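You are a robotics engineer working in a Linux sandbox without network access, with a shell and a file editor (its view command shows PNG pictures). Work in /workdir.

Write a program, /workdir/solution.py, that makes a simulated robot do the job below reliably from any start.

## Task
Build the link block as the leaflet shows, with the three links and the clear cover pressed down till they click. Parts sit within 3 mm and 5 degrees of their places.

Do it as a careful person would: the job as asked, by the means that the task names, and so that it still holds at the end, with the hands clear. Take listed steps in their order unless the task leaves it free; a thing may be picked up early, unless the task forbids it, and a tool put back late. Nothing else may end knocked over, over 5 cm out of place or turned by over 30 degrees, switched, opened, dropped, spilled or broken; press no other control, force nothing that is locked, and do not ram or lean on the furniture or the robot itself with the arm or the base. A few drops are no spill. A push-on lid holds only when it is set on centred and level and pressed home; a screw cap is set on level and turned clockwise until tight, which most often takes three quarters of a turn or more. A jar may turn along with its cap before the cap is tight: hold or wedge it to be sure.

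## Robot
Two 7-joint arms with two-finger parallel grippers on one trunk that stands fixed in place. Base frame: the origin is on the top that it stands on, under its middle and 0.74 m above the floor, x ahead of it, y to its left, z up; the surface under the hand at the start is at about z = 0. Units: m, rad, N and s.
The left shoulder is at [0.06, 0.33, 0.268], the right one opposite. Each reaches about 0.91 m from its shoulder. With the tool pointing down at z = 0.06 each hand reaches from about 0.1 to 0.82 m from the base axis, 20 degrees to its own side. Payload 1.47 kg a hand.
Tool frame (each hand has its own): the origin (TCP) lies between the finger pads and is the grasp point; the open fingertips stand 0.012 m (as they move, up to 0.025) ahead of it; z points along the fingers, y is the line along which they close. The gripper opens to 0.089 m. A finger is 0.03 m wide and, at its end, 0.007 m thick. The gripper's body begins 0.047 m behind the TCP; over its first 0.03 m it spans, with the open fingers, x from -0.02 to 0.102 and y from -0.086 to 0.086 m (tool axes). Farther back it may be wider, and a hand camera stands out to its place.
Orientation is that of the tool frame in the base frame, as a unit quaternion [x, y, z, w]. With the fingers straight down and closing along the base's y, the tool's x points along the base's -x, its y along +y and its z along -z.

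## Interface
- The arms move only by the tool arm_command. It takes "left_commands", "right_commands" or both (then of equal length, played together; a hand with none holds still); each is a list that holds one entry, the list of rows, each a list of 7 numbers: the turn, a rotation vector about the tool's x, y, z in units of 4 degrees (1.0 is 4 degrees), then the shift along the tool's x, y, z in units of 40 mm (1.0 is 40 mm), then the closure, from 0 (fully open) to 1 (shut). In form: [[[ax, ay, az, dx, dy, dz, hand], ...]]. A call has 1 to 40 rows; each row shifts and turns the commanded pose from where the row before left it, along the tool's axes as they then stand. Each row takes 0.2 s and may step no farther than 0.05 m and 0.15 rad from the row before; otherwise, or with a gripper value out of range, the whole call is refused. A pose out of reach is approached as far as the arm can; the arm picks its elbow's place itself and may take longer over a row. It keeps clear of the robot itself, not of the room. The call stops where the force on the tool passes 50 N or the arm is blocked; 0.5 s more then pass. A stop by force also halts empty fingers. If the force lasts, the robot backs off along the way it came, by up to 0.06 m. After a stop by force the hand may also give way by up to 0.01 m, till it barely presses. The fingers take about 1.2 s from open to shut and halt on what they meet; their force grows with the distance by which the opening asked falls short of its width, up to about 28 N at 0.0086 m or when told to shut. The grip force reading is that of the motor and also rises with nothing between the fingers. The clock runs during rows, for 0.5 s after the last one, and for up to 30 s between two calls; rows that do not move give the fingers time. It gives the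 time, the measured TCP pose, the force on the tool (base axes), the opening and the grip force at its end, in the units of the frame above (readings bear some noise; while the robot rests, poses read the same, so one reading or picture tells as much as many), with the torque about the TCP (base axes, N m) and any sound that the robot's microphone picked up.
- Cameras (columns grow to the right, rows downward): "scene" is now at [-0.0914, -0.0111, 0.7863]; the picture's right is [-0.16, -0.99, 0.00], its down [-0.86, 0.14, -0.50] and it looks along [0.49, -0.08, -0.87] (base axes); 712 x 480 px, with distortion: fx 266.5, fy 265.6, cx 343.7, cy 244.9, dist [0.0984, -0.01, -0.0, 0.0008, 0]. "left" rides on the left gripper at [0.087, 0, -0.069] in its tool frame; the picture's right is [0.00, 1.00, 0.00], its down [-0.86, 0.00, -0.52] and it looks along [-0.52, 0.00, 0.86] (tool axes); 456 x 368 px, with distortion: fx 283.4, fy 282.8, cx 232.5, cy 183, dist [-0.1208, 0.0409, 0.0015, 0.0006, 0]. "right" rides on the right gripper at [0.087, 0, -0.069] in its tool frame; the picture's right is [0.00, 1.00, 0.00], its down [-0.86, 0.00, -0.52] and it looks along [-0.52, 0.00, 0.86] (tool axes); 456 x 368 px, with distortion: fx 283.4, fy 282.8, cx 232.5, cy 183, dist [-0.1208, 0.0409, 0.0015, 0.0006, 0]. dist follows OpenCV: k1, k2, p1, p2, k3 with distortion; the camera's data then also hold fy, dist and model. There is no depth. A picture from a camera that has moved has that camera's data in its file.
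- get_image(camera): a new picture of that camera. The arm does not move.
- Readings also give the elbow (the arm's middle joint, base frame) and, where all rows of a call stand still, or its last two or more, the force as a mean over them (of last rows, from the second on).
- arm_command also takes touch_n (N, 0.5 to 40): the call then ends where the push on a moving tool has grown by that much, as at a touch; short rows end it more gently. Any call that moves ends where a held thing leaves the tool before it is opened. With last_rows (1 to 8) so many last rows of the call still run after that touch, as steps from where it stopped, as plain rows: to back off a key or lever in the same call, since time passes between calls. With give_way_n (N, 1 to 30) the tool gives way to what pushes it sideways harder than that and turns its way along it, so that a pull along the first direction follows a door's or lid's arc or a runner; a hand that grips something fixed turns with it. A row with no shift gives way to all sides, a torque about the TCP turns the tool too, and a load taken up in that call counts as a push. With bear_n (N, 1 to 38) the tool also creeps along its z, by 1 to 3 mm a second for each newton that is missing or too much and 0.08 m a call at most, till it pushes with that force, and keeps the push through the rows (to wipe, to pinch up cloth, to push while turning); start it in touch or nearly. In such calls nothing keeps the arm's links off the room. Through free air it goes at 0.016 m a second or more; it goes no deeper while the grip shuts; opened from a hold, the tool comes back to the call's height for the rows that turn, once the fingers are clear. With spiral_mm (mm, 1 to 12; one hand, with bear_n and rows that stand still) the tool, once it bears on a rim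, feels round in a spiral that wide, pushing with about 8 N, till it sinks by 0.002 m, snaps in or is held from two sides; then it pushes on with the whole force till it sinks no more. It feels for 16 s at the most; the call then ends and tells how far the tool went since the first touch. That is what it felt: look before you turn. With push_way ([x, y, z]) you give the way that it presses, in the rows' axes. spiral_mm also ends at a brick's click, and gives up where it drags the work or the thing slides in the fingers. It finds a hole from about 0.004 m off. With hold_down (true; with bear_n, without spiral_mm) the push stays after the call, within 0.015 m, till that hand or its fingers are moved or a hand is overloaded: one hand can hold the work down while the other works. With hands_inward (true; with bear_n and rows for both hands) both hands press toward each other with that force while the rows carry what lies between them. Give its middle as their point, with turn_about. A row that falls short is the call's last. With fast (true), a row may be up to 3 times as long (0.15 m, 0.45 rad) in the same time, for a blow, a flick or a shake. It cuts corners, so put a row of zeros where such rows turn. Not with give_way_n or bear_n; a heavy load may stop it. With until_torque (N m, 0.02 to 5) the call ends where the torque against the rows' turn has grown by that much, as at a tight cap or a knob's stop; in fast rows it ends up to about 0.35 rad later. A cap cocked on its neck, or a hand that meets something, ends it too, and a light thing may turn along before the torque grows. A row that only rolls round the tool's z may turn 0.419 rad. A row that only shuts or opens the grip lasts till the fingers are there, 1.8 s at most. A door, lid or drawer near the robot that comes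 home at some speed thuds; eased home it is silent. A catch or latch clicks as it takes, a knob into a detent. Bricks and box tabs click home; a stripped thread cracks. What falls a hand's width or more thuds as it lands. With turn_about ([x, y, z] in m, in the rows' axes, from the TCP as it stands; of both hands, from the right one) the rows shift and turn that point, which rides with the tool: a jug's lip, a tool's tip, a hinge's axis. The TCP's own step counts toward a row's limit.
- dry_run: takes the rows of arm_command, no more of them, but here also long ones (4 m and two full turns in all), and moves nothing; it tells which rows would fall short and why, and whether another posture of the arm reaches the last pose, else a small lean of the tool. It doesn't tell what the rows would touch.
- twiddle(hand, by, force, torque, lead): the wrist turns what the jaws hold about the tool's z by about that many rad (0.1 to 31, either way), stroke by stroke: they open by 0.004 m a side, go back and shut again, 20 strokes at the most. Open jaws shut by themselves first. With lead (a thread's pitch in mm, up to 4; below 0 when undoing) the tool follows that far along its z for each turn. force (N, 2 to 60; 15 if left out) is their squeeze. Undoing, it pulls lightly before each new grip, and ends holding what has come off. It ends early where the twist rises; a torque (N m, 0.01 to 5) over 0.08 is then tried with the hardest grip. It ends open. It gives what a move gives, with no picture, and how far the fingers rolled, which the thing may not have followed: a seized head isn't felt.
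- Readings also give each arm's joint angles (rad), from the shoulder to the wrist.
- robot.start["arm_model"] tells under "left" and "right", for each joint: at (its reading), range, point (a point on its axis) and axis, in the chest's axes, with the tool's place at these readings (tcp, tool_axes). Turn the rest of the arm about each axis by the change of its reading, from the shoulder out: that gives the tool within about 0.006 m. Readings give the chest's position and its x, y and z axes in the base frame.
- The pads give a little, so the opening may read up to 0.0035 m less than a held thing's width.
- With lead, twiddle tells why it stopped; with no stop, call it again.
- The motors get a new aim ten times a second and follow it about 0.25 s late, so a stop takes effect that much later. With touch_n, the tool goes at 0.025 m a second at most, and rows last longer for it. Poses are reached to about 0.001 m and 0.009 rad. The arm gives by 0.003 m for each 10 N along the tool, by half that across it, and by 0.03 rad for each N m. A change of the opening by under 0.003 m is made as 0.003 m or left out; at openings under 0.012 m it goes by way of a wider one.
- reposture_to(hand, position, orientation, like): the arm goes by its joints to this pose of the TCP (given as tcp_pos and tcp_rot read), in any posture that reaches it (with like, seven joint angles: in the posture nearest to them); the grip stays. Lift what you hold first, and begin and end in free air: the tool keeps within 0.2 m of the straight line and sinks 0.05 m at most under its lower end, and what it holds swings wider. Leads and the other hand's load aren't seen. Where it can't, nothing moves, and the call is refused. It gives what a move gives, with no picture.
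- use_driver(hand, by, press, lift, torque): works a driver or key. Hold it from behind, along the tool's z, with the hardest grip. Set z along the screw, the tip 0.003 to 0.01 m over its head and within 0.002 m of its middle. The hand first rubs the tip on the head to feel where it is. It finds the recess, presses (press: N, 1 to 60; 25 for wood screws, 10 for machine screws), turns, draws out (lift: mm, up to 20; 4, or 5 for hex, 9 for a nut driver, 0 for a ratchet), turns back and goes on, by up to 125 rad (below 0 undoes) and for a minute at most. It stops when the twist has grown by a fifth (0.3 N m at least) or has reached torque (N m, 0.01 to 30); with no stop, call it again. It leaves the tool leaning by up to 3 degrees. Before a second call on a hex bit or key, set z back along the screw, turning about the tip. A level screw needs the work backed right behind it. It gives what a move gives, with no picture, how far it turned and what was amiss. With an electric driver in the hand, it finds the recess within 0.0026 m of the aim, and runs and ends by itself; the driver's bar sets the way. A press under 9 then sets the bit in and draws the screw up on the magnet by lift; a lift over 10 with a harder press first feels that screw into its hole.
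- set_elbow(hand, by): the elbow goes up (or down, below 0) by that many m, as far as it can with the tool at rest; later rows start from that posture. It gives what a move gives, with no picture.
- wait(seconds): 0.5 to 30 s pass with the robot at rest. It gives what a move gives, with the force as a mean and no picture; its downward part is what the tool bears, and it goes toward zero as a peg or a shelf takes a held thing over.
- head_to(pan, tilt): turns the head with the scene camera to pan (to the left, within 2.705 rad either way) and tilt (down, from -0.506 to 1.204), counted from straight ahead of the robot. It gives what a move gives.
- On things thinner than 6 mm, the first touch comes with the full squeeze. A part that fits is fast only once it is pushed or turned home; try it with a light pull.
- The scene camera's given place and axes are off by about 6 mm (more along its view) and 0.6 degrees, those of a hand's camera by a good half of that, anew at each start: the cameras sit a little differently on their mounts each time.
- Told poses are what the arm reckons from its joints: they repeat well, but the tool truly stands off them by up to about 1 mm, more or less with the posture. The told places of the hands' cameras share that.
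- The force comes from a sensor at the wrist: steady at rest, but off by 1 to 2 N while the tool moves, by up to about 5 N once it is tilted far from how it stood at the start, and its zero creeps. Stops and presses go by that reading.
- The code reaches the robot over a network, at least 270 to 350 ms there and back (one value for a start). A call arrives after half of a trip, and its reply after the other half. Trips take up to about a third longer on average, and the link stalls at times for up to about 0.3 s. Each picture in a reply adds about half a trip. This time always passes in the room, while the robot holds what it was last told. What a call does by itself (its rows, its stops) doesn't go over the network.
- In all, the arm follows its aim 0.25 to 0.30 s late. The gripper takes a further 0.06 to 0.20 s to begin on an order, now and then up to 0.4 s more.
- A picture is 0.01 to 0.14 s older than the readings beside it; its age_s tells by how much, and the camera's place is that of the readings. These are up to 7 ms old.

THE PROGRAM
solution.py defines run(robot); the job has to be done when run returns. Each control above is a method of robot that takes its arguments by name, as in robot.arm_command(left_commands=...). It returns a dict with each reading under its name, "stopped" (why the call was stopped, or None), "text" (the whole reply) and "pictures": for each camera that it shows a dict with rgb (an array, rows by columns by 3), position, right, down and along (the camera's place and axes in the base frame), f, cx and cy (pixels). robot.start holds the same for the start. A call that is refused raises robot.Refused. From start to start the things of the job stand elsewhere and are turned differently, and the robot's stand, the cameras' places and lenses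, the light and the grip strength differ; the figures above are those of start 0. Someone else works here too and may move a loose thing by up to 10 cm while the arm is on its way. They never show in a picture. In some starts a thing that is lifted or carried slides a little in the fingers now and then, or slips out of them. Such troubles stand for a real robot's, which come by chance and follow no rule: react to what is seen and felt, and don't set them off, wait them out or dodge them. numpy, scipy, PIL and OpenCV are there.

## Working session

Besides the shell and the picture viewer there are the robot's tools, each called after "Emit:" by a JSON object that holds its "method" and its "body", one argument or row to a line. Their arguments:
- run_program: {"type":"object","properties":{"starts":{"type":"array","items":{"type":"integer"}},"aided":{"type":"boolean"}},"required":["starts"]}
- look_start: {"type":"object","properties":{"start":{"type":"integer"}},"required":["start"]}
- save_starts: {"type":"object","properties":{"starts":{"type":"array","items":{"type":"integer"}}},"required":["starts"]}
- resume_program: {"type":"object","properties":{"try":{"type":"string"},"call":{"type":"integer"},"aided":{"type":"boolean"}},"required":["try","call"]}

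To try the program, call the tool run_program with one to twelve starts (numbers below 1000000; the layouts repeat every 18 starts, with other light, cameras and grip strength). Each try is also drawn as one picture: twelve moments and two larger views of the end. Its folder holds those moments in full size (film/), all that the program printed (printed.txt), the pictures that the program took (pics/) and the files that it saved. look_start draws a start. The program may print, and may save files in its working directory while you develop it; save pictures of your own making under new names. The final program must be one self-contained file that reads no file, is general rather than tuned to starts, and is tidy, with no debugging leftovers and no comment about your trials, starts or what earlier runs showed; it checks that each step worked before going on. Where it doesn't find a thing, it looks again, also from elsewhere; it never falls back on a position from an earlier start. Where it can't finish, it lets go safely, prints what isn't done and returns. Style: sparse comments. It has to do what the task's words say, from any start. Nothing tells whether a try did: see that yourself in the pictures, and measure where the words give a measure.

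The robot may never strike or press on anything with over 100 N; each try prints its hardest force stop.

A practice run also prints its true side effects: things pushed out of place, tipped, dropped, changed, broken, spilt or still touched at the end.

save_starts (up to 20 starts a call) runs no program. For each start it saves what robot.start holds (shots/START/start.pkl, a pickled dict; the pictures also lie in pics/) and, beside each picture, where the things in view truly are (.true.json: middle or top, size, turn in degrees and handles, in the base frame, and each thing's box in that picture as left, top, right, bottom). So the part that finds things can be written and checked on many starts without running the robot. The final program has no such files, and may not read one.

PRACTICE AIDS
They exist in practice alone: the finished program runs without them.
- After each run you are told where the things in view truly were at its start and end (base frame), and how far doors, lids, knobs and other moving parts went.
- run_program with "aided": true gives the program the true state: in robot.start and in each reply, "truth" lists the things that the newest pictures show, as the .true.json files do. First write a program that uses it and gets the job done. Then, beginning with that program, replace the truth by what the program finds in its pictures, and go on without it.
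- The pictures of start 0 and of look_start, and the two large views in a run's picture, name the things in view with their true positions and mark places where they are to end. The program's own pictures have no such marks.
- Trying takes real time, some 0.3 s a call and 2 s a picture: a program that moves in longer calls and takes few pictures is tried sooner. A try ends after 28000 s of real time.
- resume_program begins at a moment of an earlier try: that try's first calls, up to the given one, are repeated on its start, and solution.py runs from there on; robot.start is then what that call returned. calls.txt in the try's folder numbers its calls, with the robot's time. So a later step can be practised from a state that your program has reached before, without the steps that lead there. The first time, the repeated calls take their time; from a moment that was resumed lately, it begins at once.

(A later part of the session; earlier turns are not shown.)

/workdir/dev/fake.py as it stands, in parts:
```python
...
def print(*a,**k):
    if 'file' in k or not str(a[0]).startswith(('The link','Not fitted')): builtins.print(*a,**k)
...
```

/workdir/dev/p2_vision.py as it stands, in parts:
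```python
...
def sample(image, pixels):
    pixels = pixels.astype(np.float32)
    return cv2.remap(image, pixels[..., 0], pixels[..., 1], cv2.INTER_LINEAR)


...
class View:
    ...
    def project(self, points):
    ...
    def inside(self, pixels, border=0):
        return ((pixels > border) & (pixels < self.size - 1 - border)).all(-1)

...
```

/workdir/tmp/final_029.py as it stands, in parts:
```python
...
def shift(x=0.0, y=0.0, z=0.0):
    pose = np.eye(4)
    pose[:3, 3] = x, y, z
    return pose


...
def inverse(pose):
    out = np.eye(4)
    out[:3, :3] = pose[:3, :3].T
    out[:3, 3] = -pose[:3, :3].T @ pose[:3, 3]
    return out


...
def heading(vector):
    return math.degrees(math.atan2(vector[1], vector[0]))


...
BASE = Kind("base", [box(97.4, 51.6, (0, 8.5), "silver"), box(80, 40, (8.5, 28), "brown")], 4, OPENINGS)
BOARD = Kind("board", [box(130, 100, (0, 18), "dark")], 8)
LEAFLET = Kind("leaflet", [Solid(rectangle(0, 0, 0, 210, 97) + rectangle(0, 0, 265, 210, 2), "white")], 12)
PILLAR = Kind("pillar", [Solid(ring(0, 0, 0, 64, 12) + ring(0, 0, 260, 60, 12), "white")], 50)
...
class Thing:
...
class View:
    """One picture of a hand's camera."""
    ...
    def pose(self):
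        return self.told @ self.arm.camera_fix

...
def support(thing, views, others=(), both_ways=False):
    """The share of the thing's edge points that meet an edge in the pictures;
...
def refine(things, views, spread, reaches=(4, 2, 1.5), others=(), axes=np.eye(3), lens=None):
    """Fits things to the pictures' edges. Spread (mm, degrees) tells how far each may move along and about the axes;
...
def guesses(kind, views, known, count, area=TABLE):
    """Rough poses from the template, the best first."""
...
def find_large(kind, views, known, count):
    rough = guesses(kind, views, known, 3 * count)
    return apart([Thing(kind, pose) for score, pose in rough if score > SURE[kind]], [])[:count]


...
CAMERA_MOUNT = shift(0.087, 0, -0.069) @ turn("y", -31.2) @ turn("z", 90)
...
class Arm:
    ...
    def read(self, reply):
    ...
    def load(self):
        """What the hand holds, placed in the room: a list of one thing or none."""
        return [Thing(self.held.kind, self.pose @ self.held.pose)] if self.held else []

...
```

```bash
cd /workdir; cat dev/p3_find.py
```

```text
# ---------------------------------------------------------------- finding things

TABLE = (0.04, -0.66), (0.66, 0.56)


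def cloud(xs, ys, zs):
    spans = [span if isinstance(span, tuple) else sorted({-span, span}) for span in (xs, ys, zs)]
    return list(itertools.product(*spans))


# Where each sort of thing has a colour (weights above 0) and where it has not.
TEMPLATES = {
    TERMINAL: [("gold", 0.5, cloud(3, 3, (6, 16, 27))), ("gold", 0.5, cloud(4, 5, (38, 46))),
               ("gold", -0.5, ring(0, 0, 10, 16, 6) + ring(0, 0, 42, 17, 6))],
    LINK: [("red", 0.85, cloud(3.5, (-18, -6, 6, 18), (22, 32))), ("copper", 0.25, cloud(0, (-27, -9, 9, 27), (4, 14))),
           ("red", -0.6, cloud(13, 10, (27,)) + cloud(0, 28, (30,)) + cloud(0, 10, (11, 43)))],
    BARRIER: [("blue", 1.0, cloud(0, (-30, -10, 10, 30), (20, 45, 70))),
              ("blue", -0.5, cloud(8, 20, (72,)) + cloud(0, 41, (30, 66)) + cloud(0, 20, (82,)))],
    BASE: [("brown", 0.6, cloud((-73, -38, -13, 13, 38, 73), (-34, 0, 34), (28,))),
           ("white", 0.4, cloud(90, (-25, 0, 25), (8,)) + cloud((-60, -20, 20, 60), 47, (8,))),
           ("brown", -0.5, cloud(88, (-25, 0, 25), (28,)) + cloud((-60, -20, 20, 60), 48, (28,)))],
    BOARD: [("dark", 1.0, cloud(124, (-80, -30, 30, 80), (18,)) + cloud((-110, -55, 0, 55, 110), (-94, 0, 94), (18,))),
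            ("dark", -0.8, cloud(138, (-80, -30, 30, 80), (12,)) + cloud((-110, -55, 0, 55, 110), 108, (12,)))],
    LEAFLET: [("white", 1.0, cloud((-200, -100, 0, 100, 200), (-94,), (8,)) + cloud((-200, 0, 200), (-80,), (48,))),
              ("white", -0.8, cloud((-200, -100, 0, 100, 200), (-108,), (0,)) + cloud(222, (-90, -80), (32,)))],
    KNOB: [("black", 1.0, ring(0, 0, 93, 9, 8)), ("black", -1.0, ring(0, 0, 93, 22, 12))],
    COVER: [("lengthwise", 0.6, cloud((-72, -48, -24, 0, 24, 48, 72), 43, (0, 84))),
            ("crosswise", 0.4, cloud(83, (-33, -11, 11, 33), (0, 84))),
            ("upward", 0.4, cloud(83, 43, (10, 31, 53, 74)))]}

# The ways in which each can rest: its tilt, how far it is sunk into a board, and the turn after which it looks alike.
RESTS = {
    TERMINAL: [(turn("x", 0), 0, 15), (turn("x", 0), 14, 15), (turn("y", 90), 0, 360), (turn("x", 180), 0, 15)],
    LINK: [(turn("y", 0), 0, 180), (turn("y", 0), 14, 180), (turn("y", 90), 0, 360), (turn("y", 180), 0, 180)],
    BARRIER: [(turn("y", 0), 14, 180), (turn("y", 0), 0, 180), (turn("y", 90), 0, 180)],
    COVER: ([(turn("x", angle), 0, 180) for angle in (0, 90, 180)] + [(turn("y", 90), 0, 180)]
            + [(turn("x", angle), 0, 360) for angle in (79, 146, 169)]
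            + [(turn("y", 164), 0, 360), (turn("y", 10) @ turn("x", 90), 0, 360)])}

SURE = {TERMINAL: 0.9, LINK: 0.85, BARRIER: 1.0, COVER: 1.15, BASE: 0.35, BOARD: 0.45, LEAFLET: 0.35}


class Scan:
    """What all views show on level slices over an area, fine enough for one kind of thing."""

    def __init__(self, kind, views, known, area):
        self.cell = cell = float(np.clip(kind.radius / 14, 0.003, 0.006 if kind is not COVER else 0.0035))
        self.template, self.views = TEMPLATES[kind], views
        self.border = math.ceil((kind.radius + 0.03) / cell) + 1
        spans = [np.arange(low - self.border * cell, high + self.border * cell, cell) for low, high in zip(*area)]
        self.grid = np.stack(np.meshgrid(*spans, indexing="ij"), -1)
        self.places = self.cut(self.grid)
        known = [thing for thing in known if thing.kind is not BOARD]
        self.sights = functools.cache(lambda colour: [view.sight(known, colour) for view in views])
        self.slices = {}

    def cut(self, image, i=0, j=0):
        return image[self.border + i:image.shape[0] - self.border + i, self.border + j:image.shape[1] - self.border + j]

    def slice(self, colour, level):
        """The mean of a colour over the views; with no colour, the edges' direction as a doubled angle."""
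        if (colour, level) not in self.slices:
            points = np.dstack([self.grid, np.full(self.grid.shape[:2], level * self.cell)])
            total, count = 0, 0.3 if colour else 1.0
            for view, sight in zip(self.views, self.sights(colour)):
                pixels = view.project(points)
                seen = (sample(sight, pixels) > 1 - level * self.cell).astype(np.float32)
                if colour:
                    total = total + seen * sample(view.colours[colour], pixels)
                else:
                    seen = cv2.erode(seen, np.ones((3, 3)))
                    image = sample(view.rgb, pixels)
                    slope = cv2.Sobel(image, -1, 0, 1) + 1j * cv2.Sobel(image, -1, 1, 0)
                    total = total - seen * (slope ** 2).sum(2) / ((abs(slope) ** 2).sum(2) + 1200)
                count = count + seen
            self.slices[colour, level] = total / count
        return self.slices[colour, level]

    def score(self, pose):
        total = np.zeros(self.places.shape[:2], np.float32)
        for colour, weight, points in self.template:
            factor = weight / len(points)
            if colour in DIRECTIONS:
                x, y, z = pose[:3, DIRECTIONS.index(colour)]
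                if abs(z) > 0.5:
                    continue
                colour, factor = None, factor * complex(x, -y) ** 2
            cells = np.round(apply(pose, np.array(points) * MM) / self.cell).astype(int)
            total += (factor * sum(self.cut(self.slice(colour, k), i, j) for i, j, k in cells)).real
        return total

    def best(self, poses):
        """The score and the pose of the best among the poses, each tried at every place."""
        scores = np.array([self.score(pose) for pose in poses])
        index, i, j = np.unravel_index(scores.argmax(), scores.shape)
        return scores.max(), shift(*self.places[i, j]) @ poses[index]


DIRECTIONS = "lengthwise", "crosswise", "upward"


def ground_levels(places, known):
    """The heights that a thing may rest on, each with the places where it is found."""
    levels = {0: np.ones(places.shape[:2], bool)}
    for thing in known:
        if thing.kind in (BOARD, BASE):
            local = abs((places - thing.pose[:2, 3]) @ thing.pose[:2, :2]) - thing.kind.high[:2]
            top = round(thing.kind.high[2] / MM)
            levels[0] &= local.max(-1) > -0.01
            levels[top] = levels.get(top, False) | (local.max(-1) < 0.008)
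    return levels


def resting(kind, tilt):
    """The pose in which a thing so tilted stands on the table at the origin."""
    pose = tilt @ shift(*-kind.middle)
    return raised(pose, -apply(pose, kind.corners)[:, 2].min())


def toppled(kind, pose):
    """How a leaning thing lies once it has come down on the table."""
    axis = max(np.vstack([np.eye(3), -np.eye(3)]), key=lambda axis: pose[2, :3] @ axis)
    pose = turned(pose, kind.middle, spin(unit(np.cross(axis, pose[2, :3])) * math.acos(min(1, pose[2, :3] @ axis))))
    return raised(pose, -apply(pose, kind.corners)[:, 2].min())


def guesses(kind, views, known, count, area=TABLE):
    """Rough poses from the template, the best first."""
    scan, found = Scan(kind, views, known, area), []
    for tilt, sunk, span in RESTS.get(kind, [(np.eye(4), 0, 360 if kind is LEAFLET else 180)]):
        rest = resting(kind, tilt)
        yaws = np.linspace(0, span, math.ceil(math.radians(span) * kind.radius / scan.cell / 1.5), endpoint=False)
        for level, allowed in ground_levels(scan.places, known if kind in RESTS else []).items():
            if sunk and level != 18 or not allowed.any():
                continue
            poses = [flat(0, 0, (level - sunk) * MM, yaw) @ rest for yaw in yaws]
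            scores = np.array([scan.score(pose) for pose in poses]) * allowed
            best = scores.max(0)
            peaks = (best == ndimage.maximum_filter(best, int(0.8 * kind.radius / scan.cell))) & (best > 0.05)
            found += [(best[i, j], shift(*scan.places[i, j]) @ poses[scores[:, i, j].argmax()])
                      for i, j in np.argwhere(peaks)]
    found.sort(key=lambda entry: -entry[0])
    return found[:count]


def tumbled(kind, views, known, count, area):
    """Rough poses in any attitude, also on top of other things, the best first."""
    if kind is COVER:
        return perched(views, known, count, area)
    scan, found = Scan(kind, views, known, area), []
    for attitude in Rotation.random(500, random_state=0).as_rotvec():
        rest = resting(kind, spin(attitude))
        found.append(scan.best([raised(rest, height) for height in np.arange(0, 0.09, 0.006)]))
    return sorted(found, key=lambda entry: -entry[0])[:count]


def perched(views, known, count, area):
    """Rough poses of the cover with its knob up: the knob is found first, then the tilt about it."""
    centred = shift(*-KNOB.middle)
    scan = Scan(KNOB, views, known, (area[0] - 0.025, area[1] + 0.025))
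    knob = apply(scan.best([raised(centred, height) for height in np.arange(0.09, 0.17, 0.003)])[1], KNOB.middle)
    scan = Scan(COVER, views, known, (knob[:2] - 0.0035, knob[:2] + 0.005))
    found = [scan.best([raised(spin((x, y, 0)) @ turn("z", yaw) @ centred, knob[2]) for yaw in range(0, 180, 5)])
             for x, y in itertools.product(np.arange(-0.88, 0.9, 0.08), repeat=2) if math.hypot(x, y) < 0.9]
    return sorted(found, key=lambda entry: -entry[0])[:count]


def colour_match(thing, views, others=()):
    """How well the colours at the thing's place fit its template."""
    bodies, total = bodies_near(thing, others), 0.0
    for colour, weight, points in TEMPLATES[thing.kind]:
        points, values = apply(thing.pose, np.array(points) * MM), []
        alike = bodies_near(thing, others, colour)
        for view in views:
            pixels, eye = view.project(points), view.pose[:3, 3]
            seen = view.inside(pixels) & ~(hidden(eye, points, bodies + view.fingers, MM)
                                           | hidden(eye, 2 * points - eye, alike, MM))
            values += list(sample(view.colours[colour], pixels[None])[0][seen])
        total += weight * sum(values) / (len(values) + 0.1 * len(points))
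    return total


def turned(pose, point, rotation):
    return pose @ shift(*point) @ rotation @ shift(*-np.array(point))


def variants(kind, pose):
    """The poses that the template cannot tell from this one."""
    if kind is TERMINAL and abs(pose[2, 2]) > 0.7:
        return [pose @ turn("z", angle) for angle in range(0, 180, 30)]
    if kind is TERMINAL:
        return [turned(pose, kind.middle, turn("x", flip) @ turn("z", angle)) for flip in (0, 180) for angle in (0, 90)]
    if kind is BARRIER and pose[2, 2] < -0.1:
        return [turned(pose, kind.middle, turn("x", 180))]
    if kind is COVER:
        ends = (0, 90, 180, 270) if abs(pose[2, 0]) < 0.7 else (0, 180)
        return [turned(pose, (0, 0, 0.0425), turn("x", angle)) for angle in ends]
    return [pose]


def quality(thing, views, others=()):
    if thing.kind is COVER:
        return 1.6 * support(thing, views, others) + 0.8 * support(Thing(KNOB, thing.pose), views, others)
    return support(thing, views, others) + colour_match(thing, views, others)


def best_fit(kind, starts, views, spread, others, measure=quality, axes=np.eye(3)):
    """The score and the pose of the best fit from several first poses."""
    fits = []
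    for pose in starts:
        thing = Thing(kind, pose)
        refine([thing], views, spread, (7, 4, 2, 1.5), others, axes)
        fits.append((measure(thing, views, others), thing.pose))
    return max(fits, key=lambda fit: fit[0])


def around(pose, step):
    return [shift(x, y) @ pose for x, y in ((0, 0), (step, 0), (-step, 0), (0, step), (0, -step))]


def settle(kind, pose, views, others):
    """The best fit near a rough pose; it leans only where that clearly fits better."""
    fits = []
    for variant in variants(kind, pose):
        thing = Thing(kind, variant)
        refine([thing], views, (6, 6, 6, 4, 4, 6) if kind is COVER else (5, 5, 0, 0, 0, 15), (5, 3, 1.5), others)
        fits.append((quality(thing, views, others), thing))
    score, thing = max(fits, key=lambda fit: fit[0])
    if len(views) > 2 and kind in RESTS:
        leaning = Thing(kind, thing.pose)
        refine([leaning], views, (4, 4, 4, 8, 8, 8), (4, 3, 1.5), others)
        bonus = quality(leaning, views, others) - (0.0 if kind is COVER else 0.08)
        if bonus > score:
            return bonus, leaning
    return score, thing


def fit_freely(kind, starts, views, others):
    """The best fit in any attitude; the best so far is tried again turned about each of its axes."""
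    centre, spread = np.mean(TEMPLATES[KNOB if kind is COVER else kind][0][2], 0) * MM, (5, 5, 5, 12, 12, 12)
    for angles in [(-4, 4)] * 2 if kind is COVER else (range(30, 360, 30), range(-40, 41, 20), (-10, 10)):
        pose = best_fit(kind, starts, views, spread, others)[1]
        starts = [pose] + [turned(pose, centre, turn(axis, angle)) for axis in "xyz" for angle in angles if angle]
    return best_fit(kind, variants(kind, best_fit(kind, starts, views, spread, others)[1]), views, spread, others)


def overlap(first, second):
    """Whether two things would take up the same room."""
    def core(thing):
        return apply(thing.pose, thing.kind.middle + 0.5 * (thing.kind.corners - thing.kind.middle))
    return any((core(a) @ block[:, :3].T + block[:, 3]).max(1).min() < 0
               for a, b in ((first, second), (second, first)) for block in b.blocks)


def apart(things, known):
    """Those of the things that overlap neither an earlier one nor a known one of their kind."""
    kept = []
    for thing in things:
        if not any(other.kind is thing.kind and overlap(thing, other) for other in [*kept, *known]):
            kept.append(thing)
    return kept


def find(kind, views, known, count, hints=()):
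    """The parts of a kind that show clearly, the surest first, and the places that may hold further ones."""
    rough = [Thing(kind, pose) for _, pose in guesses(kind, views, known, 3 + 5 * count)]
    fits = [settle(kind, pose, views, known) for pose in [*(thing.pose for thing in rough), *hints]]
    for score, thing in fits: thing.score = score  # DEV
    clear = apart([thing for score, thing in sorted(fits, key=lambda fit: -fit[0]) if score > SURE[kind]], known)
    return clear, apart(rough, [*clear, *known])


def identify(part, views, known):
    """The score and the pose of what close views show at the part's place, however it lies."""
    kind, area = part.kind, (part.middle[:2] - 0.035, part.middle[:2] + 0.035)
    starts = [part.pose] + [pose for _, pose in guesses(kind, views, known, 16 if kind is COVER else 5, area)]
    fits = [settle(kind, pose, views, known) for pose in starts]
    fits.append(settle(kind, max(fits, key=lambda fit: fit[0])[1].pose, views, known))
    fits = [(score, thing.pose) for score, thing in fits]
    score, pose = fit_freely(kind, [pose for _, pose in tumbled(kind, views, known, 10, area)], views, known)
    fits.append((score - 0.1 * (kind is not COVER), pose))
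    return max((fit for fit in fits if apart([Thing(kind, fit[1])], known)), key=lambda fit: fit[0], default=(0, None))


def find_large(kind, views, known, count):
    rough = guesses(kind, views, known, 3 * count)
    return apart([Thing(kind, pose) for score, pose in rough if score > SURE[kind]], [])[:count]


def label_contrast(base, views):
    """How much more the base's -y side shows the pale label than its +y side."""
    total = 0.0
    for view, side in itertools.product(views, (-1, 1)):
        eye = view.pose[:3, 3]
        if side * unit(apply(inverse(base.pose), eye) - (0, side * 0.04, 0.017))[1] < 0.25:
            continue
        spots = np.array([-70, -62, -54, 54, 62, 70, *range(-36, 37, 8)])
        points = apply(base.pose, np.array([(x, side * 40, 17) for x in spots]) * MM)
        pixels = view.project(points)
        seen = view.inside(pixels, 2) & ~hidden(eye, points, view.fingers, MM)
        label, plain = seen & (abs(spots) < 42), seen & (abs(spots) > 42)
        if label.sum() > 4 and plain.sum() > 2:
            light = np.log(sample(view.rgb, pixels[None])[0][:, 1] + 8)
            total -= side * (np.median(light[label]) - np.median(light[plain]) - 0.15)
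    return total
```

```bash
cd /workdir; cat > dev/offl.py <<'E'
import json,glob,sys,types
exec(compile(open('/workdir/tmp/final_029.py' if len(sys.argv)<2 or not sys.argv[1].endswith('.py') else sys.argv[1]).read(),'sol','exec'))
np.set_printoptions(precision=1,suppress=True,linewidth=200)
class A:
    def __init__(s,n): s.name=n; s.camera_fix=np.eye(4); s.width=0.0888; s.pose=shift(5,5,5)
L,R=A('left'),A('right'); L.other=R; R.other=L
def view(d,n,width=0.0888):
    f=glob.glob(f'/workdir/runs/{d}/pics/{n:03d}_[lr]*.png')[0]; a=L if 'left' in f else R
    p=json.load(open(f[:-3]+'json')); p['rgb']=cv2.imread(f)[...,::-1]
    c=shift(*p['position']); c[:3,:3]=Rotation.from_matrix(np.array([p[k] for k in('right','down','along')]).T).as_matrix()
    a.pose=c@inverse(CAMERA_MOUNT); a.width=width; a.other.pose=shift(5,5,5)
    return View(p,a)
def show(t): return f'{t.kind.name} {t.pose[:3,3]*1000} {heading(t.pose[:3,0]):.1f}'
E
cat > tmp/b1.py <<'E'
exec(open('/workdir/dev/offl.py').read())
d='030_start2032'
V=[view(d,n) for n in (6,8,11,13,16,20,22,25,27,30)]
pillars=[Thing(PILLAR,shift(0.06,0.33)),Thing(PILLAR,shift(0.06,-0.33))]
leaflet=find_large(LEAFLET,V,pillars,1)
for s,p in guesses(BOARD,V,pillars+leaflet,6): print(round(s,2),show(Thing(BOARD,p)))
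boards=find_large(BOARD,V,pillars+leaflet,2)
print([show(b) for b in boards])
base=Thing(BASE,guesses(BASE,V,pillars+leaflet,4)[0][1])
things=[base]+boards
fr=dict(spread=(10,10,0,0,0,3),others=pillars+leaflet,lens=(4,4,8,.5,.5,.5))
for a,near in ((R,(32,35,37)),(L,(43,45,48))):
    own=[v for v in V if v.arm is a]
    refine(things,own,reaches=(10,6,3),**fr)
    refine(things,own+[view(d,n) for n in near],reaches=(6,3,2,1.5),**fr)
    print(a.name,a.camera_fix[:3,3]*1000,[show(t) for t in things])
for ns in ((6,8,11,13,16,20,22,25,27,30),(251,253,256,258,260,263,265,268,271,274),(302,304,307,309,311,314,316,318,320,322),(348,350,352,354,356,360,362,364,366,368),(395,397,399,401,403,407,409,411,414,417)):
    V=[view(d,n,0.078 if n>200 else .0888) for n in ns]
    boards=find_large(BOARD,V,pillars+leaflet,2)
    print([show(b) for b in boards],end=' -> ')
    refine(boards,V,(5,5,0,0,0,2),(6,3,2,1.5),pillars+leaflet+[base]+boards)
    print([show(b) for b in boards],[round(support(b,V),2) for b in boards])
E
python tmp/b1.py
```

```text
0.52 board [ 244. -390.    0.] 86.9
0.33 board [232. 150.   0.] 90.0
0.15 board [112.  42.   0.] 40.3
0.13 board [ 52. -84.   0.] 111.7
0.12 board [ 634. -594.    0.] 9.3
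0.11 board [ 646. -408.    0.] 90.0
['board [ 244. -390.    0.] 86.9']
right [ 0.1  6.9 -5.3] ['base [ 182.9 -108.2    0. ] 14.6', 'board [ 242.5 -392.     0. ] 90.0']
left [ 1.3  1.  -0.3] ['base [ 183.2 -107.4    0. ] 14.7', 'board [ 243.  -391.1    0. ] 90.0']
['board [ 244. -390.    0.] 90.0', 'board [232. 150.   0.] 90.0'] -> ['board [ 242.5 -391.8    0. ] 90.0', 'board [229.8 150.2   0. ] 90.1'] [np.float64(0.78), np.float64(0.71)]
['board [ 244. -390.    0.] 90.0'] -> ['board [ 242.  -391.7    0. ] 90.1'] [np.float64(0.68)]
['board [ 244. -390.    0.] 90.0'] -> ['board [ 242.4 -391.3    0. ] 90.1'] [np.float64(0.61)]
['board [ 244. -390.    0.] 90.0'] -> ['board [ 242.5 -391.8    0. ] 90.0'] [np.float64(0.75)]
['board [ 244. -390.    0.] 90.0'] -> ['board [ 242.  -391.9    0. ] 90.1'] [np.float64(0.69)]
```

```bash
cd /workdir; nproc; cat > tmp/b2.py <<'E'
exec(open('/workdir/dev/offl.py').read())
import os,multiprocessing as mp
cv2.setNumThreads(1)
pillars=[Thing(PILLAR,shift(0.06,0.33)),Thing(PILLAR,shift(0.06,-0.33))]
def first(d):
    fs=sorted(glob.glob(f'/workdir/runs/{d}/pics/[0-9][0-9][0-9]_[lr]*.png'))
    ns=[(int(os.path.basename(f)[:3]),'left' in os.path.basename(f)) for f in fs]; ns=[n for n in ns if n[0]>0]
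    out=[]
    for n,l in ns:
        z=json.load(open(glob.glob(f'/workdir/runs/{d}/pics/{n:03d}_[lr]*.json')[0]))['position'][2]
        if z<0.33: break
        out.append(n)
    return out
def one(d):
    ns=first(d)
    if len(ns)<6: return f'{d} few {ns}'
    V=[view(d,n) for n in ns]
    lg=guesses(LEAFLET,V,pillars,3); leaflet=[Thing(LEAFLET,lg[0][1])]
    out=f'{d:16s} {len(ns):2d} leaf {[round(float(s),2) for s,_ in lg[:2]]} base {[round(float(s),2) for s,_ in guesses(BASE,V,pillars+leaflet,2)]} boards'
    for s,p in guesses(BOARD,V,pillars+leaflet,5):
        t=Thing(BOARD,p); refine([t],V,(8,8,0,0,0,3),(8,4,2,1.5),pillars+leaflet)
        out+=f' {s:.2f}/{support(t,V,pillars+leaflet):.2f}/{support(t,V,pillars+leaflet,True):.2f}'
    return out
if __name__=='__main__':
    ds=[d for d in sorted(os.listdir('/workdir/runs')) if d[:3] in '015 017 018 019 021 025 026 027 028 029 030'.split() and os.path.isdir(f'/workdir/runs/{d}/pics')]
    with mp.Pool(os.cpu_count()) as P:
        for r in P.imap(one,ds): print(r,flush=True)
E
OMP_NUM_THREADS=1 OPENBLAS_NUM_THREADS=1 python tmp/b2.py
```

```text
2
015_start55      10 leaf [0.86, 0.59] base [0.65, 0.17] boards 0.86/0.40/0.37 0.57/0.38/0.33 0.37/0.08/0.04 0.19/0.15/0.08 0.12/0.07/0.06
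015_start56      10 leaf [0.89, 0.61] base [0.82, 0.27] boards 0.90/0.57/0.56 0.77/0.35/0.25 0.22/0.06/0.04 0.16/0.18/0.08 0.13/0.09/0.07
015_start58      10 leaf [0.74, 0.5] base [0.65, 0.28] boards 0.84/0.51/0.48 0.73/0.46/0.46 0.23/0.11/0.09 0.14/0.15/0.09 0.14/0.10/0.09
015_start60      10 leaf [0.84, 0.56] base [0.73, 0.34] boards 0.82/0.41/0.30 0.58/0.43/0.42 0.25/0.18/0.16 0.18/0.10/0.08 0.14/0.15/0.04
015_start61      10 leaf [0.83, 0.54] base [0.64, 0.19] boards 0.76/0.48/0.47 0.65/0.39/0.33 0.28/0.07/0.06 0.26/0.07/0.07 0.21/0.08/0.06
015_start63      10 leaf [0.79, 0.51] base [0.65, 0.19] boards 0.68/0.34/0.29 0.63/0.33/0.32 0.29/0.07/0.07 0.26/0.15/0.13 0.26/0.09/0.05
015_start64      10 leaf [0.86, 0.59] base [0.65, 0.29] boards 0.86/0.60/0.56 0.70/0.45/0.46 0.24/0.08/0.08 0.16/0.10/0.09 0.16/0.24/0.14
015_start65      10 leaf [0.87, 0.5] base [0.71, 0.23] boards 0.81/0.50/0.46 0.80/0.43/0.35 0.27/0.05/0.04 0.27/0.10/0.09 0.15/0.06/0.05
015_start67      10 leaf [0.84, 0.6] base [0.65, 0.17] boards 0.64/0.32/0.29 0.61/0.29/0.27 0.33/0.05/0.03 0.33/0.07/0.06 0.24/0.20/0.14
015_start68      10 leaf [0.89, 0.57] base [0.72, 0.11] boards 0.90/0.61/0.52 0.73/0.49/0.42 0.33/0.11/0.09 0.15/0.11/0.11 0.13/0.12/0.10
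017_start56      10 leaf [0.89, 0.63] base [0.82, 0.27] boards 0.90/0.56/0.54 0.77/0.34/0.23 0.23/0.06/0.06 0.15/0.18/0.08 0.13/0.10/0.06
017_start58      10 leaf [0.75, 0.52] base [0.64, 0.28] boards 0.84/0.51/0.48 0.73/0.46/0.46 0.23/0.10/0.08 0.14/0.16/0.10 0.13/0.10/0.10
017_start63      10 leaf [0.8, 0.52] base [0.65, 0.19] boards 0.67/0.34/0.30 0.65/0.33/0.32 0.30/0.11/0.08 0.23/0.06/0.05 0.16/0.17/0.06
017_start64      10 leaf [0.86, 0.59] base [0.66, 0.28] boards 0.85/0.59/0.55 0.70/0.46/0.48 0.24/0.08/0.07 0.15/0.13/0.11 0.13/0.11/0.08
017_start67      10 leaf [0.85, 0.6] base [0.64, 0.17] boards 0.64/0.32/0.28 0.62/0.29/0.26 0.34/0.05/0.05 0.34/0.17/0.15 0.31/0.09/0.05
017_start74      10 leaf [0.91, 0.65] base [0.72, 0.3] boards 0.81/0.52/0.43 0.76/0.49/0.28 0.22/0.09/0.09 0.17/0.17/0.08 0.12/0.14/0.13
018_start75      10 leaf [0.79, 0.54] base [0.69, 0.19] boards 0.80/0.47/0.46 0.63/0.40/0.40 0.36/0.08/0.05 0.33/0.07/0.05 0.18/0.06/0.05
018_start82      10 leaf [0.86, 0.57] base [0.74, 0.28] boards 0.85/0.55/0.46 0.84/0.54/0.53 0.24/0.07/0.06 0.15/0.15/0.09 0.14/0.09/0.05
018_start85      10 leaf [0.84, 0.62] base [0.69, 0.18] boards 0.67/0.39/0.36 0.67/0.36/0.26 0.34/0.04/0.04 0.33/0.06/0.04 0.22/0.19/0.15
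018_start86      10 leaf [0.91, 0.63] base [0.72, 0.1] boards 0.76/0.47/0.47 0.72/0.35/0.36 0.34/0.09/0.08 0.29/0.08/0.07 0.17/0.10/0.10
019_start900     10 leaf [0.76, 0.54] base [0.64, 0.19] boards 0.82/0.45/0.37 0.63/0.34/0.33 0.35/0.09/0.05 0.35/0.09/0.05 0.32/0.10/0.06
019_start905     10 leaf [0.84, 0.53] base [0.72, 0.12] boards 0.81/0.44/0.35 0.59/0.40/0.28 0.35/0.09/0.06 0.35/0.09/0.06 0.35/0.18/0.05
019_start912     10 leaf [0.89, 0.62] base [0.64, 0.11] boards 0.77/0.48/0.46 0.70/0.34/0.29 0.36/0.22/0.23 0.36/0.09/0.08 0.16/0.07/0.06
021_start901     10 leaf [0.9, 0.61] base [0.65, 0.13] boards 0.66/0.45/0.39 0.63/0.39/0.35 0.34/0.07/0.05 0.34/0.08/0.08 0.34/0.10/0.04
021_start902     10 leaf [0.82, 0.66] base [0.79, 0.31] boards 0.78/0.43/0.39 0.77/0.46/0.37 0.31/0.21/0.20 0.22/0.09/0.07 0.15/0.09/0.06
021_start903     10 leaf [0.84, 0.56] base [0.71, 0.15] boards 0.78/0.48/0.46 0.78/0.49/0.36 0.36/0.11/0.09 0.11/0.10/0.09 0.10/0.14/0.08
021_start906     10 leaf [0.84, 0.65] base [0.67, 0.28] boards 0.75/0.33/0.31 0.72/0.39/0.39 0.28/0.22/0.21 0.23/0.13/0.09 0.12/0.12/0.11
025_start108     10 leaf [0.83, 0.29] base [0.75, 0.11] boards 0.80/0.44/0.33 0.69/0.58/0.47 0.37/0.08/0.06 0.35/0.08/0.06 0.21/0.10/0.09
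025_start111     10 leaf [0.77, 0.56] base [0.75, 0.13] boards 0.77/0.38/0.33 0.77/0.43/0.39 0.32/0.06/0.05 0.21/0.17/0.06 0.15/0.10/0.08
025_start117     10 leaf [0.85, 0.54] base [0.69, 0.19] boards 0.84/0.47/0.41 0.65/0.36/0.35 0.30/0.05/0.04 0.27/0.04/0.02 0.13/0.07/0.05
025_start119     10 leaf [0.84, 0.53] base [0.72, 0.22] boards 0.83/0.53/0.52 0.80/0.42/0.40 0.27/0.10/0.09 0.26/0.09/0.09 0.14/0.12/0.09
026_start109     10 leaf [0.92, 0.59] base [0.73, 0.2] boards 0.88/0.60/0.55 0.68/0.43/0.40 0.37/0.08/0.06 0.36/0.11/0.06 0.13/0.20/0.08
026_start110     10 leaf [0.82, 0.59] base [0.74, 0.3] boards 0.77/0.41/0.38 0.77/0.37/0.30 0.27/0.19/0.17 0.25/0.05/0.05 0.16/0.07/0.06
026_start114     10 leaf [0.86, 0.58] base [0.79, 0.29] boards 0.87/0.59/0.54 0.71/0.34/0.26 0.30/0.24/0.22 0.24/0.11/0.08 0.14/0.19/0.09
026_start115     10 leaf [0.84, 0.56] base [0.7, 0.16] boards 0.78/0.47/0.47 0.72/0.34/0.28 0.30/0.09/0.09 0.22/0.10/0.10 0.20/0.10/0.08
026_start116     10 leaf [0.85, 0.61] base [0.68, 0.1] boards 0.70/0.40/0.37 0.68/0.36/0.35 0.34/0.11/0.10 0.34/0.12/0.11 0.18/0.12/0.10
026_start123     10 leaf [0.85, 0.56] base [0.67, 0.1] boards 0.80/0.44/0.37 0.76/0.41/0.43 0.33/0.06/0.06 0.31/0.07/0.06 0.27/0.14/0.05
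026_start124     10 leaf [0.88, 0.59] base [0.71, 0.25] boards 0.76/0.52/0.44 0.69/0.38/0.36 0.35/0.11/0.11 0.13/0.21/0.18 0.12/0.10/0.09
026_start125     10 leaf [0.94, 0.59] base [0.72, 0.27] boards 0.83/0.54/0.51 0.72/0.64/0.53 0.32/0.21/0.16 0.15/0.10/0.07 0.11/0.14/0.07
027_start907     10 leaf [0.79, 0.54] base [0.7, 0.19] boards 0.77/0.48/0.47 0.63/0.48/0.41 0.29/0.09/0.08 0.26/0.08/0.08 0.13/0.10/0.08
027_start910     10 leaf [0.86, 0.6] base [0.72, 0.28] boards 0.84/0.50/0.49 0.78/0.48/0.48 0.21/0.05/0.03 0.13/0.07/0.07 0.13/0.07/0.04
028_start908     10 leaf [0.8, 0.61] base [0.7, 0.09] boards 0.79/0.45/0.36 0.68/0.35/0.31 0.36/0.09/0.08 0.34/0.07/0.05 0.20/0.11/0.06
028_start914     10 leaf [0.78, 0.58] base [0.74, 0.1] boards 0.88/0.55/0.49 0.73/0.40/0.35 0.33/0.06/0.05 0.16/0.08/0.06 0.15/0.09/0.06
029_start1017    10 leaf [0.78, 0.54] base [0.58, 0.18] boards 0.66/0.35/0.32 0.65/0.34/0.28 0.30/0.10/0.06 0.28/0.06/0.04 0.20/0.15/0.06
029_start1026    10 leaf [0.8, 0.53] base [0.78, 0.11] boards 0.76/0.38/0.38 0.70/0.42/0.42 0.38/0.08/0.07 0.20/0.07/0.06 0.12/0.06/0.05
029_start1029    10 leaf [0.77, 0.51] base [0.77, 0.11] boards 0.89/0.51/0.49 0.82/0.46/0.44 0.33/0.10/0.10 0.17/0.09/0.07 0.12/0.12/0.12
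029_start1032    10 leaf [0.73, 0.57] base [0.73, 0.3] boards 0.73/0.39/0.37 0.73/0.38/0.30 0.31/0.15/0.14 0.24/0.07/0.04 0.15/0.11/0.09
029_start1042    10 leaf [0.82, 0.6] base [0.74, 0.3] boards 0.69/0.33/0.28 0.68/0.44/0.40 0.32/0.08/0.05 0.27/0.10/0.06 0.18/0.08/0.05
029_start202     10 leaf [0.76, 0.5] base [0.7, 0.26] boards 0.82/0.48/0.49 0.75/0.44/0.40 0.27/0.17/0.11 0.23/0.08/0.07 0.17/0.15/0.06
029_start203     10 leaf [0.86, 0.55] base [0.77, 0.1] boards 0.73/0.55/0.51 0.72/0.39/0.37 0.36/0.15/0.05 0.35/0.09/0.05 0.19/0.09/0.08
029_start208     10 leaf [0.82, 0.59] base [0.65, 0.26] boards 0.83/0.40/0.38 0.71/0.38/0.33 0.23/0.10/0.08 0.18/0.08/0.08 0.15/0.08/0.08
029_start210     10 leaf [0.81, 0.61] base [0.69, 0.15] boards 0.81/0.52/0.44 0.71/0.44/0.41 0.32/0.08/0.06 0.29/0.05/0.03 0.14/0.11/0.04
029_start211     10 leaf [0.84, 0.58] base [0.59, 0.18] boards 0.65/0.43/0.35 0.59/0.27/0.25 0.33/0.20/0.16 0.32/0.06/0.06 0.30/0.08/0.05
029_start212     10 leaf [0.77, 0.52] base [0.69, 0.1] boards 0.81/0.41/0.37 0.71/0.31/0.31 0.33/0.12/0.11 0.21/0.11/0.09 0.17/0.14/0.10
030_start2016    10 leaf [0.77, 0.56] base [0.62, 0.12] boards 0.68/0.38/0.25 0.57/0.38/0.35 0.36/0.07/0.04 0.35/0.07/0.04 0.18/0.18/0.06
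030_start2019    10 leaf [0.8, 0.59] base [0.68, 0.36] boards 0.80/0.45/0.41 0.59/0.49/0.46 0.22/0.09/0.09 0.15/0.09/0.09 0.14/0.10/0.08
030_start2020    10 leaf [0.71, 0.54] base [0.62, 0.27] boards 0.77/0.47/0.45 0.68/0.42/0.39 0.26/0.19/0.17 0.24/0.12/0.11 0.15/0.12/0.11
030_start2021    10 leaf [0.86, 0.35] base [0.71, 0.16] boards 0.73/0.41/0.37 0.60/0.27/0.24 0.37/0.13/0.10 0.36/0.10/0.09 0.18/0.13/0.11
030_start2024    10 leaf [0.85, 0.56] base [0.71, 0.11] boards 0.74/0.46/0.41 0.71/0.40/0.32 0.35/0.09/0.07 0.35/0.10/0.02 0.17/0.10/0.08
030_start2025    10 leaf [0.74, 0.5] base [0.6, 0.19] boards 0.69/0.42/0.40 0.64/0.33/0.27 0.29/0.06/0.03 0.17/0.06/0.04 0.15/0.05/0.04
030_start2028    10 leaf [0.9, 0.61] base [0.71, 0.12] boards 0.88/0.60/0.57 0.72/0.41/0.36 0.29/0.12/0.12 0.18/0.11/0.10 0.15/0.12/0.10
030_start2029    10 leaf [0.89, 0.59] base [0.7, 0.19] boards 0.74/0.47/0.38 0.72/0.38/0.32 0.34/0.06/0.06 0.33/0.04/0.04 0.33/0.08/0.06
030_start2030    10 leaf [0.71, 0.54] base [0.72, 0.21] boards 0.74/0.41/0.39 0.71/0.40/0.29 0.28/0.07/0.05 0.27/0.05/0.04 0.16/0.14/0.04
030_start2031    10 leaf [0.8, 0.55] base [0.71, 0.09] boards 0.82/0.48/0.45 0.81/0.40/0.41 0.31/0.09/0.09 0.30/0.09/0.08 0.30/0.08/0.07
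030_start2032    10 leaf [0.77, 0.59] base [0.58, 0.37] boards 0.52/0.31/0.24 0.33/0.46/0.41 0.15/0.15/0.10 0.13/0.16/0.16 0.12/0.07/0.06
030_start2033    10 leaf [0.71, 0.59] base [0.61, 0.22] boards 0.62/0.36/0.29 0.58/0.31/0.25 0.34/0.10/0.10 0.33/0.08/0.07 0.18/0.11/0.10
```

```bash
cd /workdir; ls shots | tr '\n' ' '; ls shots/0 shots/0/pics; head -c 900 shots/0/pics/*left*.true.json; cat > tmp/b3.py <<'E'
exec(open('/workdir/dev/offl.py').read())
ims=[]
for d,ns in (('030_start2032',(6,8,13,20,27)),):
    for n in ns:
        v=view(d,n); ims.append(np.hstack([v.rgb[...,::-1].astype(np.uint8),np.dstack([(v.colours['dark']*255).astype(np.uint8)]*3)]))
        level=np.log(v.rgb+8); red,blue,light=level[...,0]-level[...,1],level[...,2]-level[...,1],level.max(2)
        mat=(red<-0.1)&(blue<-0.04)&(blue>-0.35)&(light>4)
        m=[np.median(c[mat]) for c in (red,blue,light)]
        print(n,'mat',round(mat.mean(),2),np.round(m,2).tolist())
        for c in ((.23,.15),(.242,-.391)):
            pts=np.array([(c[0]+x,c[1]+y,.018) for x in np.linspace(-.09,.09,9) for y in np.linspace(-.12,.12,9)])
            px=v.project(pts); px=px[v.inside(px,2)]
            if len(px)>10: print('   ',c,[np.round(np.percentile(sample(ch.astype(np.float32),px[None])[0]-mm,(25,50,75)),2).tolist() for ch,mm in zip((red,blue,light),m)])
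ims.append(ims[-1]*0)
cv2.imwrite('tmp/v.png',cv2.resize(np.vstack([np.hstack(ims[i:i+2]) for i in (0,2,4)]),None,fx=.75,fy=.75))
E
python tmp/b3.py
```

```text
0 1 10 11 12 13 14 15 16 17 2 3 4 5 6 7 8 9 shots/0:
pics
start.pkl

shots/0/pics:
000_left.json
000_left.png
000_left.true.json
000_right.json
000_right.png
000_right.true.json
000_scene.json
000_scene.png
000_scene.true.json
{"time_s": 0.0, "things": [{"name": "link block base", "centre": [0.303, -0.146, 0.014], "size": [0.196, 0.104, 0.028], "yaw": -122.0, "tilt": 0, "foot_top_z": [0.0, 0.028], "box": [-5, -12, 118, 112]}, {"name": "large fork terminal", "centre": [0.326, 0.293, 0.025], "size": [0.015, 0.016, 0.05], "yaw": 135.0, "tilt": 0, "foot_top_z": [0.0, 0.05], "box": [342, 52, 368, 71]}, {"name": "large fork terminal", "centre": [0.355, 0.011, 0.025], "size": [0.015, 0.016, 0.05], "yaw": -170.0, "tilt": 0, "foot_top_z": [0.0, 0.05], "box": [136, 72, 155, 91]}, {"name": "large fork terminal", "centre": [0.215, 0.164, 0.025], "size": [0.015, 0.016, 0.05], "yaw": -179.0, "tilt": 0, "foot_top_z": [0.0, 0.05]}, {"name": "large fork terminal", "centre": [0.444, 0.214, 0.025], "size": [0.015, 0.016, 0.05], "yaw": -167.0, "tilt": 0, "foot_top_z": [0.0, 0.05], "box": [281, 130, 296, 152]}, {"name": "large for6 mat 0.04 [-0.10999999940395355, -0.2800000011920929, 4.75]
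    (0.23, 0.15) [[0.23, 0.24, 0.24], [0.16, 0.17, 0.17], [-0.37, -0.21, 0.01]]
    (0.242, -0.391) [[0.22, 0.23, 0.23], [0.16, 0.18, 0.18], [-0.23, -0.22, -0.2]]
8 mat 0.02 [-0.10999999940395355, -0.28999999165534973, 4.610000133514404]
    (0.23, 0.15) [[0.23, 0.23, 0.24], [0.16, 0.17, 0.18], [0.0, 0.12, 0.2]]
13 mat 0.03 [-0.10999999940395355, -0.2800000011920929, 4.860000133514404]
    (0.23, 0.15) [[0.22, 0.23, 0.24], [0.16, 0.16, 0.17], [-0.37, -0.27, -0.16]]
    (0.242, -0.391) [[0.21, 0.23, 0.23], [0.17, 0.17, 0.17], [-0.63, -0.37, -0.23]]
20 mat 0.28 [-0.14000000059604645, -0.23000000417232513, 4.75]
    (0.23, 0.15) [[0.19, 0.2, 0.21], [0.15, 0.15, 0.16], [-0.36, -0.3, -0.16]]
    (0.242, -0.391) [[0.17, 0.19, 0.2], [0.14, 0.15, 0.16], [-0.58, -0.5, -0.39]]
27 mat 0.32 [-0.12999999523162842, -0.2199999988079071, 4.820000171661377]
    (0.23, 0.15) [[0.19, 0.2, 0.2], [0.14, 0.15, 0.15], [-0.42, -0.33, -0.23]]
    (0.242, -0.391) [[0.18, 0.19, 0.2], [0.14, 0.15, 0.16], [-0.48, -0.38, -0.32]]
```

View /workdir/tmp/v.png

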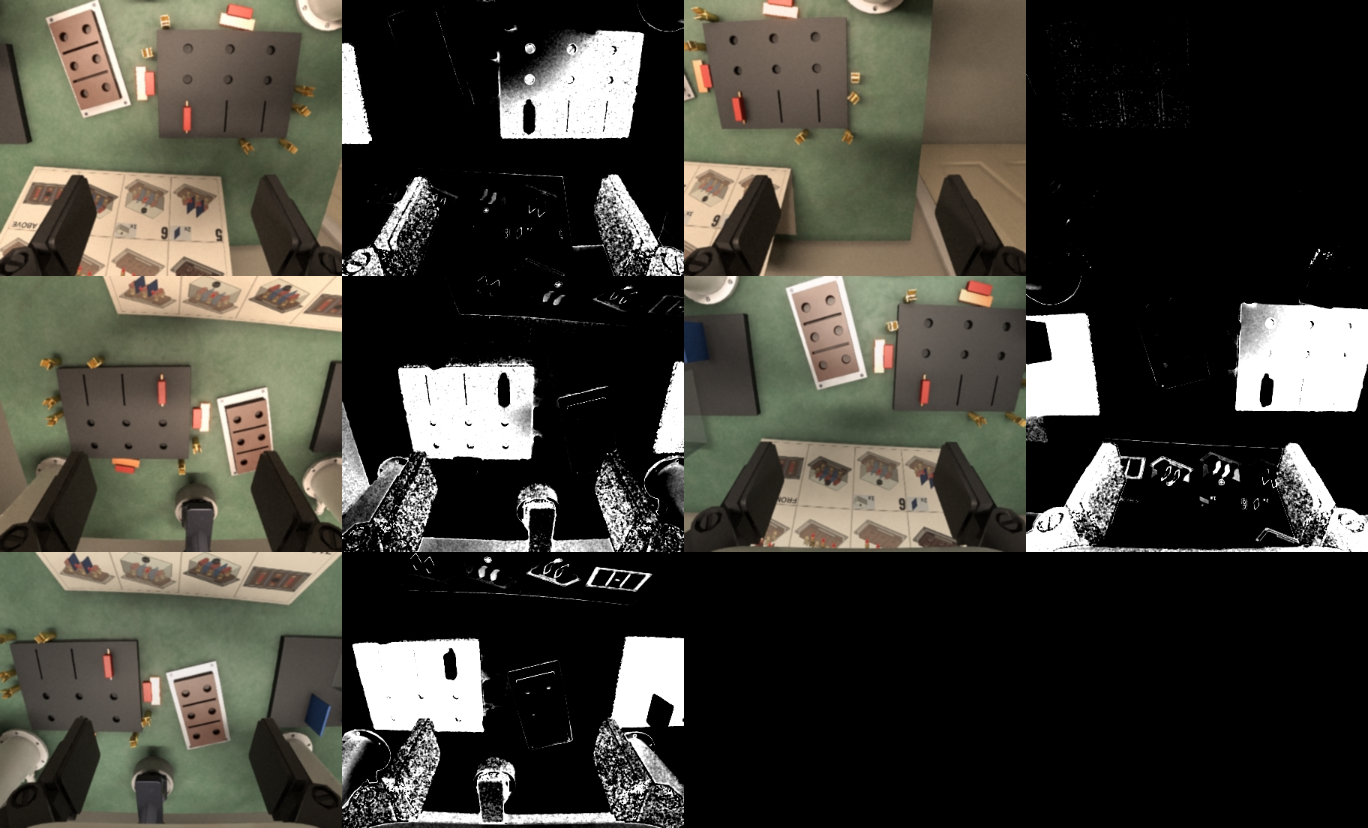

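Emit:
{"method": "save_starts", "body": {
  "starts": [3000,3001,3002,3003,3004,3005,3006,3007,3008,3009,3010,3011,3012,3013,3014,3015,3016,3017,3018,3019]
}}

```text
shots/3000: start.pkl, pics/000_scene.true.json, pics/000_right.true.json, pics/000_left.true.json
shots/3001: start.pkl, pics/000_scene.true.json, pics/000_right.true.json, pics/000_left.true.json
shots/3002: start.pkl, pics/000_scene.true.json, pics/000_right.true.json, pics/000_left.true.json
shots/3003: start.pkl, pics/000_scene.true.json, pics/000_right.true.json, pics/000_left.true.json
shots/3004: start.pkl, pics/000_scene.true.json, pics/000_right.true.json, pics/000_left.true.json
shots/3005: start.pkl, pics/000_scene.true.json, pics/000_right.true.json, pics/000_left.true.json
shots/3006: start.pkl, pics/000_scene.true.json, pics/000_right.true.json, pics/000_left.true.json
shots/3007: start.pkl, pics/000_scene.true.json, pics/000_right.true.json, pics/000_left.true.json
shots/3008: start.pkl, pics/000_scene.true.json, pics/000_right.true.json, pics/000_left.true.json
shots/3009: start.pkl, pics/000_scene.true.json, pics/000_right.true.json, pics/000_left.true.json
shots/3010: start.pkl, pics/000_scene.true.json, pics/000_right.true.json, pics/000_left.true.json
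shots/3011: start.pkl, pics/000_scene.true.json, pics/000_right.true.json, pics/000_left.true.json
shots/3012: start.pkl, pics/000_scene.true.json, pics/000_right.true.json, pics/000_left.true.json
shots/3013: start.pkl, pics/000_scene.true.json, pics/000_right.true.json, pics/000_left.true.json
shots/3014: start.pkl, pics/000_scene.true.json, pics/000_right.true.json, pics/000_left.true.json
shots/3015: start.pkl, pics/000_scene.true.json, pics/000_right.true.json, pics/000_left.true.json
shots/3016: start.pkl, pics/000_scene.true.json, pics/000_right.true.json, pics/000_left.true.json
shots/3017: start.pkl, pics/000_scene.true.json, pics/000_right.true.json, pics/000_left.true.json
shots/3018: start.pkl, pics/000_scene.true.json, pics/000_right.true.json, pics/000_left.true.json
shots/3019: start.pkl, pics/000_scene.true.json, pics/000_right.true.json, pics/000_left.true.json
```

Emit:
{"method": "save_starts", "body": {
  "starts": [3020,3021,3022,3023,3024,3025,3026,3027,3028,3029,3030,3031,3032,3033,3034,3035,3036,3037,3038,3039]
}}

```text
shots/3020: start.pkl, pics/000_scene.true.json, pics/000_right.true.json, pics/000_left.true.json
shots/3021: start.pkl, pics/000_scene.true.json, pics/000_right.true.json, pics/000_left.true.json
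shots/3022: start.pkl, pics/000_scene.true.json, pics/000_right.true.json, pics/000_left.true.json
shots/3023: start.pkl, pics/000_scene.true.json, pics/000_right.true.json, pics/000_left.true.json
shots/3024: start.pkl, pics/000_scene.true.json, pics/000_right.true.json, pics/000_left.true.json
shots/3025: start.pkl, pics/000_scene.true.json, pics/000_right.true.json, pics/000_left.true.json
shots/3026: start.pkl, pics/000_scene.true.json, pics/000_right.true.json, pics/000_left.true.json
shots/3027: start.pkl, pics/000_scene.true.json, pics/000_right.true.json, pics/000_left.true.json
shots/3028: start.pkl, pics/000_scene.true.json, pics/000_right.true.json, pics/000_left.true.json
shots/3029: start.pkl, pics/000_scene.true.json, pics/000_right.true.json, pics/000_left.true.json
shots/3030: start.pkl, pics/000_scene.true.json, pics/000_right.true.json, pics/000_left.true.json
shots/3031: start.pkl, pics/000_scene.true.json, pics/000_right.true.json, pics/000_left.true.json
shots/3032: start.pkl, pics/000_scene.true.json, pics/000_right.true.json, pics/000_left.true.json
shots/3033: start.pkl, pics/000_scene.true.json, pics/000_right.true.json, pics/000_left.true.json
shots/3034: start.pkl, pics/000_scene.true.json, pics/000_right.true.json, pics/000_left.true.json
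shots/3035: start.pkl, pics/000_scene.true.json, pics/000_right.true.json, pics/000_left.true.json
shots/3036: start.pkl, pics/000_scene.true.json, pics/000_right.true.json, pics/000_left.true.json
shots/3037: start.pkl, pics/000_scene.true.json, pics/000_right.true.json, pics/000_left.true.json
shots/3038: start.pkl, pics/000_scene.true.json, pics/000_right.true.json, pics/000_left.true.json
shots/3039: start.pkl, pics/000_scene.true.json, pics/000_right.true.json, pics/000_left.true.json
```

Emit:
{"method": "save_starts", "body": {
  "starts": [3040,3041,3042,3043,3044,3045,3046,3047,3048,3049,3050,3051,3052,3053,3054,3055,3056,3057,3058,3059]
}}

```text
shots/3040: start.pkl, pics/000_scene.true.json, pics/000_right.true.json, pics/000_left.true.json
shots/3041: start.pkl, pics/000_scene.true.json, pics/000_right.true.json, pics/000_left.true.json
shots/3042: start.pkl, pics/000_scene.true.json, pics/000_right.true.json, pics/000_left.true.json
shots/3043: start.pkl, pics/000_scene.true.json, pics/000_right.true.json, pics/000_left.true.json
shots/3044: start.pkl, pics/000_scene.true.json, pics/000_right.true.json, pics/000_left.true.json
shots/3045: start.pkl, pics/000_scene.true.json, pics/000_right.true.json, pics/000_left.true.json
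shots/3046: start.pkl, pics/000_scene.true.json, pics/000_right.true.json, pics/000_left.true.json
shots/3047: start.pkl, pics/000_scene.true.json, pics/000_right.true.json, pics/000_left.true.json
shots/3048: start.pkl, pics/000_scene.true.json, pics/000_right.true.json, pics/000_left.true.json
shots/3049: start.pkl, pics/000_scene.true.json, pics/000_right.true.json, pics/000_left.true.json
shots/3050: start.pkl, pics/000_scene.true.json, pics/000_right.true.json, pics/000_left.true.json
shots/3051: start.pkl, pics/000_scene.true.json, pics/000_right.true.json, pics/000_left.true.json
shots/3052: start.pkl, pics/000_scene.true.json, pics/000_right.true.json, pics/000_left.true.json
shots/3053: start.pkl, pics/000_scene.true.json, pics/000_right.true.json, pics/000_left.true.json
shots/3054: start.pkl, pics/000_scene.true.json, pics/000_right.true.json, pics/000_left.true.json
shots/3055: start.pkl, pics/000_scene.true.json, pics/000_right.true.json, pics/000_left.true.json
shots/3056: start.pkl, pics/000_scene.true.json, pics/000_right.true.json, pics/000_left.true.json
shots/3057: start.pkl, pics/000_scene.true.json, pics/000_right.true.json, pics/000_left.true.json
shots/3058: start.pkl, pics/000_scene.true.json, pics/000_right.true.json, pics/000_left.true.json
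shots/3059: start.pkl, pics/000_scene.true.json, pics/000_right.true.json, pics/000_left.true.json
```

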